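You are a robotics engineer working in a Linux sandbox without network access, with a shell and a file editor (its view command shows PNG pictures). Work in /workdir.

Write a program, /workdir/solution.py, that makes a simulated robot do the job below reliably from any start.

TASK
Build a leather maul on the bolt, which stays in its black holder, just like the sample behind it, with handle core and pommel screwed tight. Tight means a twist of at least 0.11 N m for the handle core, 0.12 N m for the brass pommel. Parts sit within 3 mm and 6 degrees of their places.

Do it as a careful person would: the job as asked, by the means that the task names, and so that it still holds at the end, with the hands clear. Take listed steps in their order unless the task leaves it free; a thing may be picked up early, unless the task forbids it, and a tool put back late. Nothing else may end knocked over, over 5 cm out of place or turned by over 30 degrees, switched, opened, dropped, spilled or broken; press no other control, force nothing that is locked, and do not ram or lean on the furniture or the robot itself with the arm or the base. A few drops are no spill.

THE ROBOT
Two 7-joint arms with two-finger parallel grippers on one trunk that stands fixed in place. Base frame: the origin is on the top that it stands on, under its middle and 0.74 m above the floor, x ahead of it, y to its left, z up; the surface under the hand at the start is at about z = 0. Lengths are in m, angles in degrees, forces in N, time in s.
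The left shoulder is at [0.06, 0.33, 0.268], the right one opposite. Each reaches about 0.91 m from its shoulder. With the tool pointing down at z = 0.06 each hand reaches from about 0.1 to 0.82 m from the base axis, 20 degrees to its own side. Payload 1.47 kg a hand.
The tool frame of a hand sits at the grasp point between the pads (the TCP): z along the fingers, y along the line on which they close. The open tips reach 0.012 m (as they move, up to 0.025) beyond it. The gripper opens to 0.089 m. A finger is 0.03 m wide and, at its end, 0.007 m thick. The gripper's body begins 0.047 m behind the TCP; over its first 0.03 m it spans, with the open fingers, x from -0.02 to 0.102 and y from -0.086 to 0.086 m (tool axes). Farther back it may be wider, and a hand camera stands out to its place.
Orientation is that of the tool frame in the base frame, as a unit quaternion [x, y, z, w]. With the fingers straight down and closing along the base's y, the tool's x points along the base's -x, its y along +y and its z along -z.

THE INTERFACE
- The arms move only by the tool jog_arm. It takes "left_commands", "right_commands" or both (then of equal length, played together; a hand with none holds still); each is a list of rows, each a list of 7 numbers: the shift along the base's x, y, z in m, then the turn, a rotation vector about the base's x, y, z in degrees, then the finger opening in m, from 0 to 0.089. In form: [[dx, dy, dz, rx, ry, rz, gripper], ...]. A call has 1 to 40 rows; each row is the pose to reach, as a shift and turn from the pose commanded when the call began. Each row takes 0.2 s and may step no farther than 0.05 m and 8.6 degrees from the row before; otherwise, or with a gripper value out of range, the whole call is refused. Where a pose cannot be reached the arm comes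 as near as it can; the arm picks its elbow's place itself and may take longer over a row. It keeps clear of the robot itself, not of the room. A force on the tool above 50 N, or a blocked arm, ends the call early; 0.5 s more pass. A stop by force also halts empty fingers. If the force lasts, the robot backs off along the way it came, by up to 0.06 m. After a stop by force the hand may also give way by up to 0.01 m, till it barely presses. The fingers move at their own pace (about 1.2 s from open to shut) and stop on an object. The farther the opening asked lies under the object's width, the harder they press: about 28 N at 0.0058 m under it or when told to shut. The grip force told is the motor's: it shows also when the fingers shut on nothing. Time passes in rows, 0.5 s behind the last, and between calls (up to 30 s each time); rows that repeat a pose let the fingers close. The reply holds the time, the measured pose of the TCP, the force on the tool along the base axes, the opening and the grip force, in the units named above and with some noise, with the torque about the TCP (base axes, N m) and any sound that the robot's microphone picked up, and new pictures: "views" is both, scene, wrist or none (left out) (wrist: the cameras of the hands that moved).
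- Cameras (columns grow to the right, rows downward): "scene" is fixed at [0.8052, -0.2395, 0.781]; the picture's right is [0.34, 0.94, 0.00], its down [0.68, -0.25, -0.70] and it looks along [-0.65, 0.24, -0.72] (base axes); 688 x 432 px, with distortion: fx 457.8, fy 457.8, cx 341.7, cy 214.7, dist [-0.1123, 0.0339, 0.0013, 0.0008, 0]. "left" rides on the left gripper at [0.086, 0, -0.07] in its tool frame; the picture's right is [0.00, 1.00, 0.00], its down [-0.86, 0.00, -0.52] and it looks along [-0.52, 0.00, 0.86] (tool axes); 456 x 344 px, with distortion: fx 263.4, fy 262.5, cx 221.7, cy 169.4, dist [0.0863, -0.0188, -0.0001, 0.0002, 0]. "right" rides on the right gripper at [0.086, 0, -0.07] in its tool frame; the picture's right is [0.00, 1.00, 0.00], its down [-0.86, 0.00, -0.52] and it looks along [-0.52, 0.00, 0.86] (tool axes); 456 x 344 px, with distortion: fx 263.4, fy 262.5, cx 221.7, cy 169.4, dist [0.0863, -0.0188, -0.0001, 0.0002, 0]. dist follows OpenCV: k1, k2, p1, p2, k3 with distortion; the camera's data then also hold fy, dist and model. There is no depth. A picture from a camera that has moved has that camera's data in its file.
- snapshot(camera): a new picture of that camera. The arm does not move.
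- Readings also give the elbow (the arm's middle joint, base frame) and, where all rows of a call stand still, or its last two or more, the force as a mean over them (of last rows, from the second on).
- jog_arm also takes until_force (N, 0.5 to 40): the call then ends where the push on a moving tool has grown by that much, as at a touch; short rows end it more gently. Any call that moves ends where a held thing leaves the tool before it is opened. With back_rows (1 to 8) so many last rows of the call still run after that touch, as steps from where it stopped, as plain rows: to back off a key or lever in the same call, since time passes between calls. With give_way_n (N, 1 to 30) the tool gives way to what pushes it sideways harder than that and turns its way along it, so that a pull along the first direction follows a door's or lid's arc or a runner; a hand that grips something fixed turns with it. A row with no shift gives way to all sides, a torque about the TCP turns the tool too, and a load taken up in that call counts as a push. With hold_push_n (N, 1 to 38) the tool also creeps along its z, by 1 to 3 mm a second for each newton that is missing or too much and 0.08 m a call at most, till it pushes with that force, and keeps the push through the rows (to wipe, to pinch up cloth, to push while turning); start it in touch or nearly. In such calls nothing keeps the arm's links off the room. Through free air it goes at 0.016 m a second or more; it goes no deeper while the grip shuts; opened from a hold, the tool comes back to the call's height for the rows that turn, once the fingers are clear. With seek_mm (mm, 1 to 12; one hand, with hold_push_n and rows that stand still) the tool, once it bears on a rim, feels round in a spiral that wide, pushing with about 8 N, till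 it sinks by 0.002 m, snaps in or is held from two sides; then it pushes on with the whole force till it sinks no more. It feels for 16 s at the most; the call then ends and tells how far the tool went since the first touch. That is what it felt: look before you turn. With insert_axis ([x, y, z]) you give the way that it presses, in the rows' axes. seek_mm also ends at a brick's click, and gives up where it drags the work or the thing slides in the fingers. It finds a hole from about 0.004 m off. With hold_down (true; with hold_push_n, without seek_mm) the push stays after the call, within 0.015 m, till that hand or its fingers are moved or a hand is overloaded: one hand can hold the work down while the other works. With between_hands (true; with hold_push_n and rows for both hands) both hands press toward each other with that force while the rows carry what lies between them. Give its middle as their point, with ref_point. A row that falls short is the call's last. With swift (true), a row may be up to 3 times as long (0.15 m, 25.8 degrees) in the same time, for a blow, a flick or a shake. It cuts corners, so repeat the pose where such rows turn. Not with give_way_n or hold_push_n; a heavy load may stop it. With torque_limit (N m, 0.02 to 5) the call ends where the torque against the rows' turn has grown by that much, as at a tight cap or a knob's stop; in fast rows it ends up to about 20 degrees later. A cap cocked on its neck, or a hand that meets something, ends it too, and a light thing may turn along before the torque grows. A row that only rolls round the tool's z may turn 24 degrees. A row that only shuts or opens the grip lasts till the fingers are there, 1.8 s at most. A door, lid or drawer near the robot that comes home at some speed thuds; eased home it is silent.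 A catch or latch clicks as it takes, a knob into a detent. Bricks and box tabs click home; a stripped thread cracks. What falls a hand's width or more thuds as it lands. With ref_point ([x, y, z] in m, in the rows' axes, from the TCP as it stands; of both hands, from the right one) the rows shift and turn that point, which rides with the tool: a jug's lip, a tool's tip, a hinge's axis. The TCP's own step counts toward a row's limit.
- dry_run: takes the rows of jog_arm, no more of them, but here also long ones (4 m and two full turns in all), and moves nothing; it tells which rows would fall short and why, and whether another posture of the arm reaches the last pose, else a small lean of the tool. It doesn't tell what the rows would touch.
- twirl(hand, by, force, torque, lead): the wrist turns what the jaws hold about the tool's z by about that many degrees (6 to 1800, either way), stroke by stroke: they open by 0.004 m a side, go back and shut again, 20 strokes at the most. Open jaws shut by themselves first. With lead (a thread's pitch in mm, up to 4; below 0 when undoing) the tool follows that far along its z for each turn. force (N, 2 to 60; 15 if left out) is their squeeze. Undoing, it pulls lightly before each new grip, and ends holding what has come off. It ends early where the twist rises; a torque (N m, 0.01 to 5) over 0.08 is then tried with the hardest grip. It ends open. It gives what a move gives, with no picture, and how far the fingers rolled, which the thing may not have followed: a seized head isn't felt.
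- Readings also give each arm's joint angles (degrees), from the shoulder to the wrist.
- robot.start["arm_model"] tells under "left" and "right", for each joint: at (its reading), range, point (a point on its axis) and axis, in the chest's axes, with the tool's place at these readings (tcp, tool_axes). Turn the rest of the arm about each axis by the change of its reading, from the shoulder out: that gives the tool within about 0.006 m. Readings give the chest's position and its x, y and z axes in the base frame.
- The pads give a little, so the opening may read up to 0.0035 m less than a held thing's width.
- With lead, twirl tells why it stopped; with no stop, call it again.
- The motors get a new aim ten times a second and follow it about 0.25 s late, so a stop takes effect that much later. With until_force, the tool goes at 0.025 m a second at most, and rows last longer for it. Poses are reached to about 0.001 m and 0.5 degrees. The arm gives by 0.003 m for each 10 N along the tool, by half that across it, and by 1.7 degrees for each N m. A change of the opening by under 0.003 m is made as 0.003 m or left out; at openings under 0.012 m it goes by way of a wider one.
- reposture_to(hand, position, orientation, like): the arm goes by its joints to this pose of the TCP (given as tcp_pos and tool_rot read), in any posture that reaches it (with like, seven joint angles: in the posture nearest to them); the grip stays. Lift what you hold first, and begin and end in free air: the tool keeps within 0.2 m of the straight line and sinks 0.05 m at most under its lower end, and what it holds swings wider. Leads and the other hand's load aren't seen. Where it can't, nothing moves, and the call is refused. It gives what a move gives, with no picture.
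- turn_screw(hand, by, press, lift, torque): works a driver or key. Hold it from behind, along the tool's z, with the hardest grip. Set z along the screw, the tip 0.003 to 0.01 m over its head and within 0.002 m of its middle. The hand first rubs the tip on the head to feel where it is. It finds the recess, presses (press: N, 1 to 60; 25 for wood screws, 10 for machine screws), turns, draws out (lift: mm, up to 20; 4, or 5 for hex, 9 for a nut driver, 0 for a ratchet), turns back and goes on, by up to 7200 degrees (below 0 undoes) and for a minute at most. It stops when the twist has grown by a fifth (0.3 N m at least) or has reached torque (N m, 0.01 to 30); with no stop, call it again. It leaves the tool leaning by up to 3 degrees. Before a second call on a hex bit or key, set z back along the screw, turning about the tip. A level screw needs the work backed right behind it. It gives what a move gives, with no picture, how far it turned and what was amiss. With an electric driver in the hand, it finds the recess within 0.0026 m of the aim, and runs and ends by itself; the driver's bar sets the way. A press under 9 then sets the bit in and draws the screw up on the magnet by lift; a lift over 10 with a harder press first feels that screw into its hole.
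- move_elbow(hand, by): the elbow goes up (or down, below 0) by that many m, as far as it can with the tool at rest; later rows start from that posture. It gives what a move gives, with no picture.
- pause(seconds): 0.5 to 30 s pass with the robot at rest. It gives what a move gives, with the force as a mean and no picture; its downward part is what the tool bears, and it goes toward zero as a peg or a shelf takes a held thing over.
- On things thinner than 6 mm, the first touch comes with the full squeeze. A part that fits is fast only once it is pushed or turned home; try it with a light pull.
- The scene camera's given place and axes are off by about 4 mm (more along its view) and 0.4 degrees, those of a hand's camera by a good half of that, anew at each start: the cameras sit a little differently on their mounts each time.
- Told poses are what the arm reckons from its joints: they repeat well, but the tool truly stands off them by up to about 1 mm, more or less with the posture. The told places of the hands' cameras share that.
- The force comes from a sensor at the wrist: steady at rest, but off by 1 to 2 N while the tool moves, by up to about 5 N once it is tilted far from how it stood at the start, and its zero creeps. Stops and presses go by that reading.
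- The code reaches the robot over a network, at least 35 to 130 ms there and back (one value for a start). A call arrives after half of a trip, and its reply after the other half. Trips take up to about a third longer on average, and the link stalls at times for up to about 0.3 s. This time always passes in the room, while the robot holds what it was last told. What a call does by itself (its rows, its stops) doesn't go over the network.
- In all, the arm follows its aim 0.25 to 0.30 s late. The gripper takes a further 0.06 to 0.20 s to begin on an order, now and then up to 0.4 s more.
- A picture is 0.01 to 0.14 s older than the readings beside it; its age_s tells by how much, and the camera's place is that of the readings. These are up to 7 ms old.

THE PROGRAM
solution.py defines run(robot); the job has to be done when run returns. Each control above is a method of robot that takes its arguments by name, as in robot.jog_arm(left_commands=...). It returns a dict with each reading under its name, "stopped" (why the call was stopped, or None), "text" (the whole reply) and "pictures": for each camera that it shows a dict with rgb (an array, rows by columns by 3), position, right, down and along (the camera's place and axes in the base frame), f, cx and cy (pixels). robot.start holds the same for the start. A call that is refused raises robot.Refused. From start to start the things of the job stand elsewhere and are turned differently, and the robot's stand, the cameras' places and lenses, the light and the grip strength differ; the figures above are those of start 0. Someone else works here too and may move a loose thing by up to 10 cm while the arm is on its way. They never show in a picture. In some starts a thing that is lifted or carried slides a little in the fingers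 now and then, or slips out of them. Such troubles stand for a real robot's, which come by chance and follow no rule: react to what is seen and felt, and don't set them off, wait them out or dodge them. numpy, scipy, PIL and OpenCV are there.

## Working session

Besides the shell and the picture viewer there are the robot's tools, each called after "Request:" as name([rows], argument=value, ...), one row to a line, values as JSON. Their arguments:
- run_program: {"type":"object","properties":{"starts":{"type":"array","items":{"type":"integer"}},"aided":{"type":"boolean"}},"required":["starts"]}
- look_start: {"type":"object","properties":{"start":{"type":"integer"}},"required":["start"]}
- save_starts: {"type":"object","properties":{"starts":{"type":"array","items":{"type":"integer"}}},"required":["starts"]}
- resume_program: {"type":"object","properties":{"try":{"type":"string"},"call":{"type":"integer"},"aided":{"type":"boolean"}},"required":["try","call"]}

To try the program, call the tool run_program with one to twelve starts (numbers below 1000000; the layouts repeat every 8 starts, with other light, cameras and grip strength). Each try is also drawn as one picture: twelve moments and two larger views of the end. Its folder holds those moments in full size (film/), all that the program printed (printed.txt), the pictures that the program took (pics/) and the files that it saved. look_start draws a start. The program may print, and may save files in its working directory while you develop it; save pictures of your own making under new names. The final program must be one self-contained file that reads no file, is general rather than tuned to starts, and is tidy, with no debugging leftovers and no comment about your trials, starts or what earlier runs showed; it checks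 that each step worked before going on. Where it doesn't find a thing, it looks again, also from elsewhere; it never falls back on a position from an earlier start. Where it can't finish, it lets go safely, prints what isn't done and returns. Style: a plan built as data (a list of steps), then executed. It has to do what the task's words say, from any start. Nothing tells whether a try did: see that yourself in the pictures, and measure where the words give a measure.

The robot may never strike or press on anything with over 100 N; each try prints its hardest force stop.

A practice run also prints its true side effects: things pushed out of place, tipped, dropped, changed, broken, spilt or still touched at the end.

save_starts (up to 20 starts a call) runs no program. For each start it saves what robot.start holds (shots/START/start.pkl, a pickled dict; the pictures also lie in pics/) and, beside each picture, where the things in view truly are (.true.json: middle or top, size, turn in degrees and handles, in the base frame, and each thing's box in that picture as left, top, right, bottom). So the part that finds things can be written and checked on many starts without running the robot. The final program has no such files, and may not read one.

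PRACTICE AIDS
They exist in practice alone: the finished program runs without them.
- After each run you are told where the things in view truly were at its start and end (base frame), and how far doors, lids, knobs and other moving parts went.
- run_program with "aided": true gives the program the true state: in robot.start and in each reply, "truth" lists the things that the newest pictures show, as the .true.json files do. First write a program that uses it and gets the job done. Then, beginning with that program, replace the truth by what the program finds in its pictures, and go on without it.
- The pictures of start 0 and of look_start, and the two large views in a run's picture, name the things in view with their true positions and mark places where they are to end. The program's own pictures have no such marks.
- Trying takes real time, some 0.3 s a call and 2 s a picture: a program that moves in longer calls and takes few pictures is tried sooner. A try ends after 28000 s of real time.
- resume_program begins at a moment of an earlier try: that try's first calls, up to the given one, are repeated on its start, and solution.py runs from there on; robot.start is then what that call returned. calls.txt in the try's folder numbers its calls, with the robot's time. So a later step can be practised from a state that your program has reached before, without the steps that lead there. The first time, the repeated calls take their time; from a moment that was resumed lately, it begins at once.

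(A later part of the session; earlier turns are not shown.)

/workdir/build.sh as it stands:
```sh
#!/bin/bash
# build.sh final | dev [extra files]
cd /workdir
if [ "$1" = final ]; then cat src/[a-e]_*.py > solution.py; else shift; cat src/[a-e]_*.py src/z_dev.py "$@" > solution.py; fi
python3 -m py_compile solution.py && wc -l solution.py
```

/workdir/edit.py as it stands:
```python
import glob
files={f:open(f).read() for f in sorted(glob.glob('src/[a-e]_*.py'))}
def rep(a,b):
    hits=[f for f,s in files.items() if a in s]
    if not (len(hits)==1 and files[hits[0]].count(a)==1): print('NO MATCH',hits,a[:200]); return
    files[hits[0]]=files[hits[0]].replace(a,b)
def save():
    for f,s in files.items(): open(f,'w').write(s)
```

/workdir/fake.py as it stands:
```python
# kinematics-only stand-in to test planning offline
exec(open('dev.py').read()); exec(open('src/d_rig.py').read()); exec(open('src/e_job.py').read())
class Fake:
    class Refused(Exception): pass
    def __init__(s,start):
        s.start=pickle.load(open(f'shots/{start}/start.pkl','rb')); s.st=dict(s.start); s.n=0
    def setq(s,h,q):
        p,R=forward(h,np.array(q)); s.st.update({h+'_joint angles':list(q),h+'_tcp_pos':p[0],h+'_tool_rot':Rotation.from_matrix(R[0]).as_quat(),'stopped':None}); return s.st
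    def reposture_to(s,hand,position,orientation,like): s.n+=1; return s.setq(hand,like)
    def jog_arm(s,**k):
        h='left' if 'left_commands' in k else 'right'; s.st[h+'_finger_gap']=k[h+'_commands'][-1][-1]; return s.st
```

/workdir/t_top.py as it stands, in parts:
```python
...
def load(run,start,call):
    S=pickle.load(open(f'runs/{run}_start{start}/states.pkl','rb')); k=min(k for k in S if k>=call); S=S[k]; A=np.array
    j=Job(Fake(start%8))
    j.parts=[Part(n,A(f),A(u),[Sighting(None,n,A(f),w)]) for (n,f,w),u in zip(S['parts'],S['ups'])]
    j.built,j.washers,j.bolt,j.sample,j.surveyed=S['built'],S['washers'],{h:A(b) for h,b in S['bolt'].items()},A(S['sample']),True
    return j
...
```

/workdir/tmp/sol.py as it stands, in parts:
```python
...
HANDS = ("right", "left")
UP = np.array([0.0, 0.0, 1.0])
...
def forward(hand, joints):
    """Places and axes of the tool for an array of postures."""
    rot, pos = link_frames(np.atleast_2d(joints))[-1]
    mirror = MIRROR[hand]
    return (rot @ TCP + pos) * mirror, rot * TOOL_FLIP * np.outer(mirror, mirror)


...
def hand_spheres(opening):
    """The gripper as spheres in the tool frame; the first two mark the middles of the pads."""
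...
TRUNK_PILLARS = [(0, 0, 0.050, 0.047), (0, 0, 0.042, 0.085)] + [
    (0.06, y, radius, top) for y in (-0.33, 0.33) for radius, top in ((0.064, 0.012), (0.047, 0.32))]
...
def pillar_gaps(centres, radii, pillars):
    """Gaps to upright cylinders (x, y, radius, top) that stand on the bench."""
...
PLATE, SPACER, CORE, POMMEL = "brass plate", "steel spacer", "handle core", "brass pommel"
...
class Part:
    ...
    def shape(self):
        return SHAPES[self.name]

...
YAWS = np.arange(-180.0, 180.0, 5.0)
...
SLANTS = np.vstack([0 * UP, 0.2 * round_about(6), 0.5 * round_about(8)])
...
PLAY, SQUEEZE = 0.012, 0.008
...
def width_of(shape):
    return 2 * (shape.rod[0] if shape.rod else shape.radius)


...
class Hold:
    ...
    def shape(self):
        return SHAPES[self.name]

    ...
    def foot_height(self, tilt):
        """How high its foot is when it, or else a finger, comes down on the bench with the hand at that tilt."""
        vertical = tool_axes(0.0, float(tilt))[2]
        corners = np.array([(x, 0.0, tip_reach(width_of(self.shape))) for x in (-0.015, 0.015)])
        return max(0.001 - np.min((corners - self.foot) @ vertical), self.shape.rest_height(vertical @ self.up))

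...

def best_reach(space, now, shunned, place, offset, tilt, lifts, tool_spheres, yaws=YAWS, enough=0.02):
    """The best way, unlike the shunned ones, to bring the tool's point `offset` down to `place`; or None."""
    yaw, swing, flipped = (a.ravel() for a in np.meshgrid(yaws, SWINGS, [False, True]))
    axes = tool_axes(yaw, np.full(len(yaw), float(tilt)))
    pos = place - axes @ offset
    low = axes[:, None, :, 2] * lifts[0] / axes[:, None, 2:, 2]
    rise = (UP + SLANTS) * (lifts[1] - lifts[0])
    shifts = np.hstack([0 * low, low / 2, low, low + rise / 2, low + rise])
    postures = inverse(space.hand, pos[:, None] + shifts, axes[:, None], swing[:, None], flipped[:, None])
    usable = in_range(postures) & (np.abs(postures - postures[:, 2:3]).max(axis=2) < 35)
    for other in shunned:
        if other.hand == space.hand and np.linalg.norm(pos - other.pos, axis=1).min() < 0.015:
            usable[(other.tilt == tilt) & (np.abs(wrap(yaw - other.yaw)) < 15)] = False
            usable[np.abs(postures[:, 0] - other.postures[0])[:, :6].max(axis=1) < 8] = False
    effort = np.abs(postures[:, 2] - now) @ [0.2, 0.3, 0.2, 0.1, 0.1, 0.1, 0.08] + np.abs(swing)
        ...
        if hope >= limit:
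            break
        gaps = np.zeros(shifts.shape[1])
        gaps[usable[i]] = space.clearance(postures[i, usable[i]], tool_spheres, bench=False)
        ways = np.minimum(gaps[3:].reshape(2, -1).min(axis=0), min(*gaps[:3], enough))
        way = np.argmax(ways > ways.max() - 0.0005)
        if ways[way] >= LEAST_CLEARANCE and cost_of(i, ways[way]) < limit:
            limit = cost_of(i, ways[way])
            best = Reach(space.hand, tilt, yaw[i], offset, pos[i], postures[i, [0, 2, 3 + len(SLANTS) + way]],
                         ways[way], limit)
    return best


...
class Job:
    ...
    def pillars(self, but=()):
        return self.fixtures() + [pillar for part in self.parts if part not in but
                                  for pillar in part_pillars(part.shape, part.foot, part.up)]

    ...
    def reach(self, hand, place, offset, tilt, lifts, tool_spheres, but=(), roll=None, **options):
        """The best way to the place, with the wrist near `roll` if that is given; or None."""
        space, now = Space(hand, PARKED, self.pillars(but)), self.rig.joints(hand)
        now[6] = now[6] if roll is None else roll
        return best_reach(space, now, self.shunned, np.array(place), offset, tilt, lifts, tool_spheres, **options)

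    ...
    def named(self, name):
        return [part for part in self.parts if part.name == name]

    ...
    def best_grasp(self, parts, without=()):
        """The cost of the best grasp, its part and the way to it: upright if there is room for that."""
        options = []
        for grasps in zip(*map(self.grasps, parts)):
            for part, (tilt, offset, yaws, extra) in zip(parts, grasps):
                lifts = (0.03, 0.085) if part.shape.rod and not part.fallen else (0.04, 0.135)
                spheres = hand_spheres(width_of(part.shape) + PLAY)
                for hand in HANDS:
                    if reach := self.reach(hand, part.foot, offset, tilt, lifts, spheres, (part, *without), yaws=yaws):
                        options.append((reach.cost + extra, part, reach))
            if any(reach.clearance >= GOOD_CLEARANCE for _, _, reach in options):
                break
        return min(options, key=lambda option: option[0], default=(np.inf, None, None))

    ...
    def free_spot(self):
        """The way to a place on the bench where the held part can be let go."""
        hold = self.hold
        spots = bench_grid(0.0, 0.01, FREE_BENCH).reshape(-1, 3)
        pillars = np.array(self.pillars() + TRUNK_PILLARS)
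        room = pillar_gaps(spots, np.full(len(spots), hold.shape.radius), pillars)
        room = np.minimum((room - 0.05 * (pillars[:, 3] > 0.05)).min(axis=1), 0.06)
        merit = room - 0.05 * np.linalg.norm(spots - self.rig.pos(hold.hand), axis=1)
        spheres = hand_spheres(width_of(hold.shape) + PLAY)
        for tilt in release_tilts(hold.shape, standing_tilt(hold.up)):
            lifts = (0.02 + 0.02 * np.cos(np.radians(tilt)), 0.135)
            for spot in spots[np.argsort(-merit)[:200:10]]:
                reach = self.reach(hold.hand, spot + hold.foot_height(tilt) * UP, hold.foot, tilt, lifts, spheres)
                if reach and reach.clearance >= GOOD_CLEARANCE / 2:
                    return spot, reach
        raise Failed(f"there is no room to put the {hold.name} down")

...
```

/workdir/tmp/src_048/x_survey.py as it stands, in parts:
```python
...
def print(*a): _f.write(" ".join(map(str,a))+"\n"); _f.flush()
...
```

View /workdir/tmp/a.png

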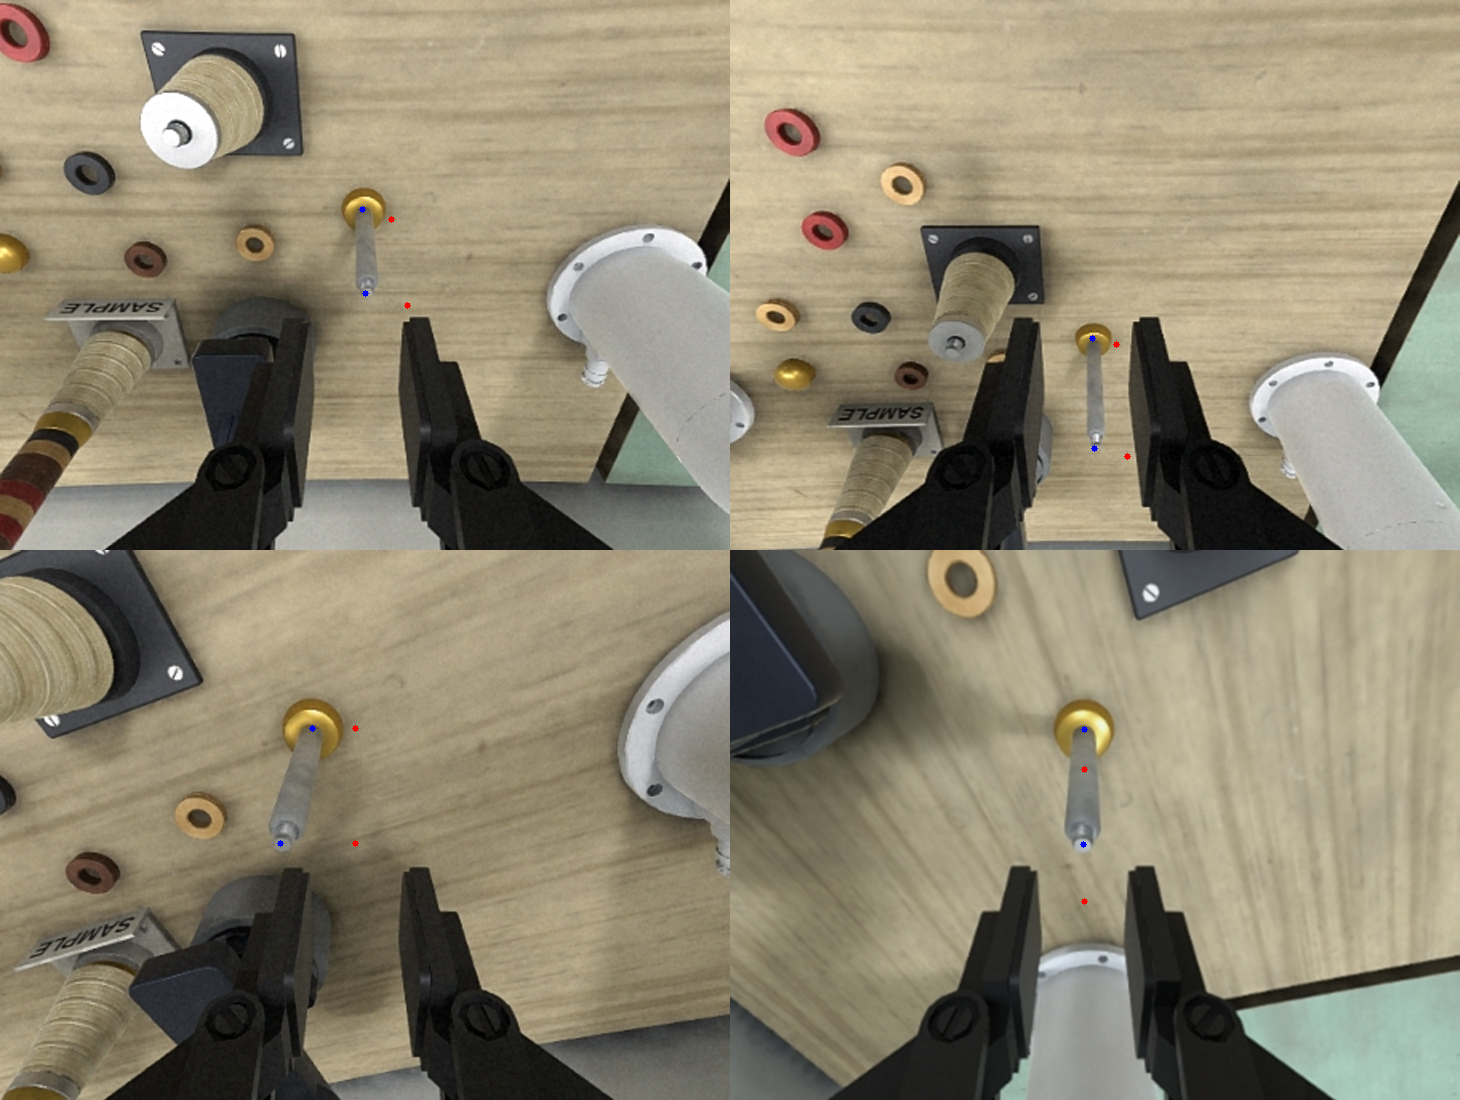

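```bash
cd /workdir && cat > tmp/e3.py <<'EOF'
from edit import *
rep('''def best_reach(space, now, shunned, place, offset, tilt, lifts, tool_spheres, yaws=YAWS, enough=0.02):
    """The best way, unlike the shunned ones, to bring the tool's point `offset` down to `place`; or None."""
''','''def best_reach(space, now, shunned, place, offset, tilt, lifts, tool_spheres, yaws=YAWS, enough=0.02, plumb=False):
    """The best way, unlike the shunned ones, to bring the tool's point `offset` down to `place`; or None.

    Above the lower of the two lifts the way may slant, unless it has to be plumb, as beside the core's rod."""
    slants = SLANTS[:1] if plumb else SLANTS
''')
rep('''    rise = (UP + SLANTS) * (lifts[1] - lifts[0])''','''    rise = (UP + slants) * (lifts[1] - lifts[0])''')
rep('''3 + len(SLANTS) + way''','''3 + len(slants) + way''')
rep('''                lifts = (0.03, 0.085) if part.shape.rod and not part.fallen else (0.04, 0.135)
                spheres = hand_spheres(width_of(part.shape) + PLAY)
                for hand in HANDS:
                    if reach := self.reach(hand, part.foot, offset, tilt, lifts, spheres, (part, *without), yaws=yaws):
''','''                tall = part.shape.rod and not part.fallen
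                lifts, spheres = (0.03, 0.085) if tall else (0.04, 0.135), hand_spheres(width_of(part.shape) + PLAY)
                for hand in HANDS:
                    if reach := self.reach(hand, part.foot, offset, tilt, lifts, spheres, (part, *without),
                                           yaws=yaws, plumb=tall):
''')
rep('''                reach = self.reach(hold.hand, spot + hold.foot_height(tilt) * UP, hold.foot, tilt, lifts, spheres)
''','''                reach = self.reach(hold.hand, spot + hold.foot_height(tilt) * UP, hold.foot, tilt, lifts, spheres,
                                   plumb=hold.shape.rod)
''')
save()
EOF
cat > t_pl.py <<'EOF'
from t_top import *
import os
rng=np.random.default_rng(1)
for s in range(40,48):
    S=pickle.load(open(f'runs/036_start{s}/states.pkl','rb'))
    ks=[k for k in sorted(S) if len(S[k]['built']) in (3,7) and any(n==CORE for n,_,_ in S[k]['parts'])]
    out=[]
    for k in (ks[0],ks[-1]):
        j=load('036',s,k); core=j.named(CORE)[0]; c,p,r=j.best_grasp([core])
        top=forward(r.hand,r.postures[2])[0][0]-forward(r.hand,r.postures[1])[0][0]
        out.append('%s %s tilt %d clear %.0f top %s'%((core.foot[:2]*1000).round(),r.hand,r.tilt,r.clearance*1000,(top*1000).round()))
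    bad=sl=n=0
    for _ in range(25):
        f=core.foot.copy(); core.foot=f+np.append(rng.uniform(-.08,.08,2),0)
        if pillar_gaps(core.foot[None]+[0,0,.004],np.array([.025]),np.array(j.pillars([core])+TRUNK_PILLARS)).min()>0:
            n+=1; c,p,r=j.best_grasp([core])
            if r is None: bad+=1; out.append('none at %s'%(core.foot[:2]*1000).round())
            else: sl+=np.hypot(*(forward(r.hand,r.postures[2])[0][0]-forward(r.hand,r.postures[1])[0][0])[:2])>0.003
        core.foot=f
    print(s%8,out,'moved',n,'none',bad,'slanted',sl,flush=True)
EOF
(timeout 280 python3 t_pl.py > tmp/pl_old.txt 2>&1 &) ; sleep 3; PYTHONPATH=. python3 tmp/e3.py; timeout 280 python3 t_pl.py > tmp/pl_new.txt 2>&1; sleep 20; echo OLD; cat tmp/pl_old.txt; echo NEW; cat tmp/pl_new.txt
```

```text
OLD
0 ['[  61. -135.] left tilt 0 clear 20 top [-0.  0. 55.]', '[  61. -135.] left tilt 0 clear 20 top [-0.  0. 55.]'] moved 23 none 0 slanted 1
1 ['[  49. -146.] left tilt 0 clear 20 top [-0. -0. 55.]', '[  48. -145.] left tilt 0 clear 20 top [-0. -0. 55.]'] moved 25 none 0 slanted 5
2 ['[ 70. -91.] right tilt 0 clear 20 top [ 0. -0. 55.]', '[ 70. -91.] right tilt 0 clear 20 top [ 0.  0. 55.]'] moved 23 none 0 slanted 5
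3 ['[  59. -139.] left tilt 0 clear 20 top [ 0.  0. 55.]', '[  59. -139.] left tilt 0 clear 20 top [ 0.  0. 55.]'] moved 22 none 0 slanted 2
4 ['[  54. -121.] left tilt 0 clear 20 top [-10.  -6.  55.]', '[  54. -121.] left tilt 0 clear 20 top [-10.  -6.  55.]'] moved 22 none 0 slanted 4
5 ['[109. -86.] right tilt 0 clear 20 top [-0.  0. 55.]', '[109. -86.] right tilt 0 clear 20 top [ 0.  0. 55.]'] moved 22 none 0 slanted 2
6 ['[  0. -98.] right tilt 0 clear 20 top [-0.  0. 55.]', '[  0. -98.] right tilt 0 clear 20 top [-0.  0. 55.]'] moved 21 none 0 slanted 3
NEW
0 ['[  61. -135.] left tilt 0 clear 20 top [-0.  0. 55.]', '[  61. -135.] left tilt 0 clear 20 top [-0.  0. 55.]'] moved 23 none 0 slanted 0
1 ['[  49. -146.] left tilt 0 clear 20 top [-0. -0. 55.]', '[  48. -145.] left tilt 0 clear 20 top [-0. -0. 55.]'] moved 25 none 0 slanted 0
2 ['[ 70. -91.] right tilt 0 clear 20 top [ 0. -0. 55.]', '[ 70. -91.] right tilt 0 clear 20 top [ 0.  0. 55.]'] moved 23 none 0 slanted 0
3 ['[  59. -139.] left tilt 0 clear 20 top [ 0.  0. 55.]', '[  59. -139.] left tilt 0 clear 20 top [ 0.  0. 55.]'] moved 22 none 0 slanted 0
4 ['[  54. -121.] left tilt 0 clear 20 top [-0. -0. 55.]', '[  54. -121.] left tilt 0 clear 20 top [-0. -0. 55.]'] moved 22 none 0 slanted 0
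5 ['[109. -86.] right tilt 0 clear 20 top [-0.  0. 55.]', '[109. -86.] right tilt 0 clear 20 top [ 0.  0. 55.]'] moved 22 none 0 slanted 0
6 ['[  0. -98.] right tilt 0 clear 20 top [-0.  0. 55.]', '[  0. -98.] right tilt 0 clear 20 top [-0.  0. 55.]'] moved 21 none 0 slanted 0
7 ['[ 100. -185.] left tilt 0 clear 20 top [ 0.  0. 55.]', '[ 146. -149.] left tilt 0 clear 20 top [ 0. -0. 55.]'] moved 25 none 0 slanted 0
```

```bash
cd /workdir && ./build.sh final && awk 'length>120{print FILENAME": "FNR}' solution.py; python3 - <<'EOF'
import json,glob,numpy as np,cv2
CA=np.array([[0.0, -0.8555, -0.5178], [1.0, 0.0, 0.0], [0.0, -0.5178, 0.8555]])
for s in (74,75):
  fs=sorted(glob.glob(f'runs/048_start{s}/pics/*.json'),key=lambda f:int(f.split('/')[-1].split('_')[0]))
  for f in fs[-16:]:
    d=json.load(open(f)); A=np.column_stack([d[k] for k in('right','down','along')])@CA.T
    tcp=np.array(d['position'])-A@[0.08565,0,-0.0698]
    print(s,f.split('/')[-1],(tcp*1000).round(),'tilt %.0f'%np.degrees(np.arccos(min(1,-A[2,2]))))
EOF
```

```text
1855 solution.py
74 566_right.json [332. 195. 162.] tilt 0
74 568_right.json [332. 194.  67.] tilt 0
74 572_right.json [331. 194.  26.] tilt 1
74 577_right.json [225.  -1. 305.] tilt 0
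74 583_right.json [225.  -1. 302.] tilt 0
74 591_right.json [ 60. 207. 164.] tilt 10
74 593_right.json [ 44. 216.  68.] tilt 10
74 615_right.json [ 46. 215. 165.] tilt 20
74 617_right.json [ 45. 216.  70.] tilt 20
74 621_right.json [ 37. 228.  30.] tilt 20
74 626_right.json [171. 177. 165.] tilt 20
74 637_right.json [161. 180. 161.] tilt 1
74 639_right.json [161. 180.  67.] tilt 1
74 643_right.json [161. 179.  26.] tilt 0
74 650_right.json [225.  -0. 305.] tilt 0
74 682_right.json [425.  -1. 270.] tilt 25
75 582_right.json [225.  -0. 306.] tilt 0
75 589_right.json [225.  -1. 303.] tilt 1
75 592_right.json [338. 103. 162.] tilt 0
75 594_right.json [338. 103.  67.] tilt 0
75 598_right.json [337. 104.  27.] tilt 0
75 603_right.json [225.  -0. 305.] tilt 0
75 609_right.json [225.  -1. 302.] tilt 0
75 627_right.json [ 79. 220. 165.] tilt 30
75 629_right.json [ 79. 221.  70.] tilt 30
75 633_right.json [ 78. 243.  30.] tilt 30
75 641_right.json [170. 206. 165.] tilt 30
75 651_right.json [160. 180. 161.] tilt 1
75 653_right.json [160. 180.  66.] tilt 0
75 657_right.json [160. 180.  27.] tilt 1
75 662_right.json [225.  -0. 305.] tilt 0
75 693_right.json [425.  -0. 269.] tilt 25
```

```bash
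cd /workdir && python3 - <<'EOF'
import cv2,numpy as np
ims=[cv2.imread(f'runs/048_start74/pics/{n}_right.png') for n in (591,593,615,617)]
cv2.imwrite('tmp/a.png',cv2.resize(np.vstack([np.hstack(ims[:2]),np.hstack(ims[2:])]),None,fx=1.4,fy=1.4,interpolation=cv2.INTER_CUBIC))
EOF
```

```text
(no output)
```

View /workdir/tmp/a.png

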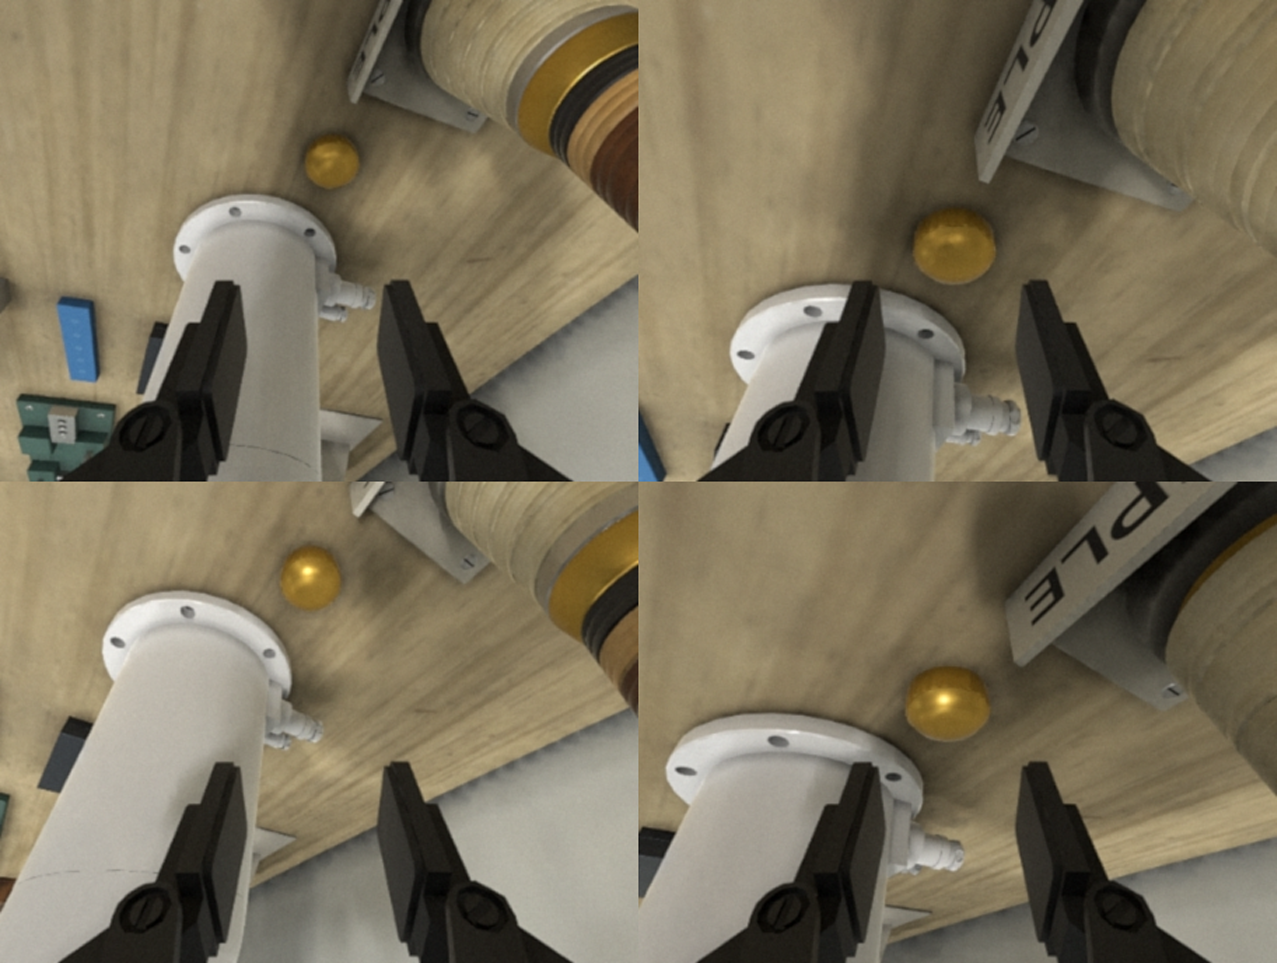

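```bash
cd /workdir && wc -l solution.py && python3 -m py_compile solution.py && diff tmp/solution_048.py solution.py; ls runs | tail -5
```

```text
1855 solution.py
1186,1187c1186,1190
< def best_reach(space, now, shunned, place, offset, tilt, lifts, tool_spheres, yaws=YAWS, enough=0.02):
<     """The best way, unlike the shunned ones, to bring the tool's point `offset` down to `place`; or None."""
---
> def best_reach(space, now, shunned, place, offset, tilt, lifts, tool_spheres, yaws=YAWS, enough=0.02, plumb=False):
>     """The best way, unlike the shunned ones, to bring the tool's point `offset` down to `place`; or None.
> 
>     Above the lower of the two lifts the way may slant, unless it has to be plumb, as beside the core's rod."""
>     slants = SLANTS[:1] if plumb else SLANTS
1192c1195
<     rise = (UP + SLANTS) * (lifts[1] - lifts[0])
---
>     rise = (UP + slants) * (lifts[1] - lifts[0])
1218c1221
<             best = Reach(space.hand, tilt, yaw[i], offset, pos[i], postures[i, [0, 2, 3 + len(SLANTS) + way]],
---
>             best = Reach(space.hand, tilt, yaw[i], offset, pos[i], postures[i, [0, 2, 3 + len(slants) + way]],
1494,1495c1497,1498
<                 lifts = (0.03, 0.085) if part.shape.rod and not part.fallen else (0.04, 0.135)
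<                 spheres = hand_spheres(width_of(part.shape) + PLAY)
---
>                 tall = part.shape.rod and not part.fallen
>                 lifts, spheres = (0.03, 0.085) if tall else (0.04, 0.135), hand_spheres(width_of(part.shape) + PLAY)
1497c1500,1501
<                     if reach := self.reach(hand, part.foot, offset, tilt, lifts, spheres, (part, *without), yaws=yaws):
---
>                     if reach := self.reach(hand, part.foot, offset, tilt, lifts, spheres, (part, *without),
>                                            yaws=yaws, plumb=tall):
1593c1597,1598
<                 reach = self.reach(hold.hand, spot + hold.foot_height(tilt) * UP, hold.foot, tilt, lifts, spheres)
---
>                 reach = self.reach(hold.hand, spot + hold.foot_height(tilt) * UP, hold.foot, tilt, lifts, spheres,
>                                    plumb=hold.shape.rod)
048_start71
048_start72
048_start73
048_start74
048_start75
```

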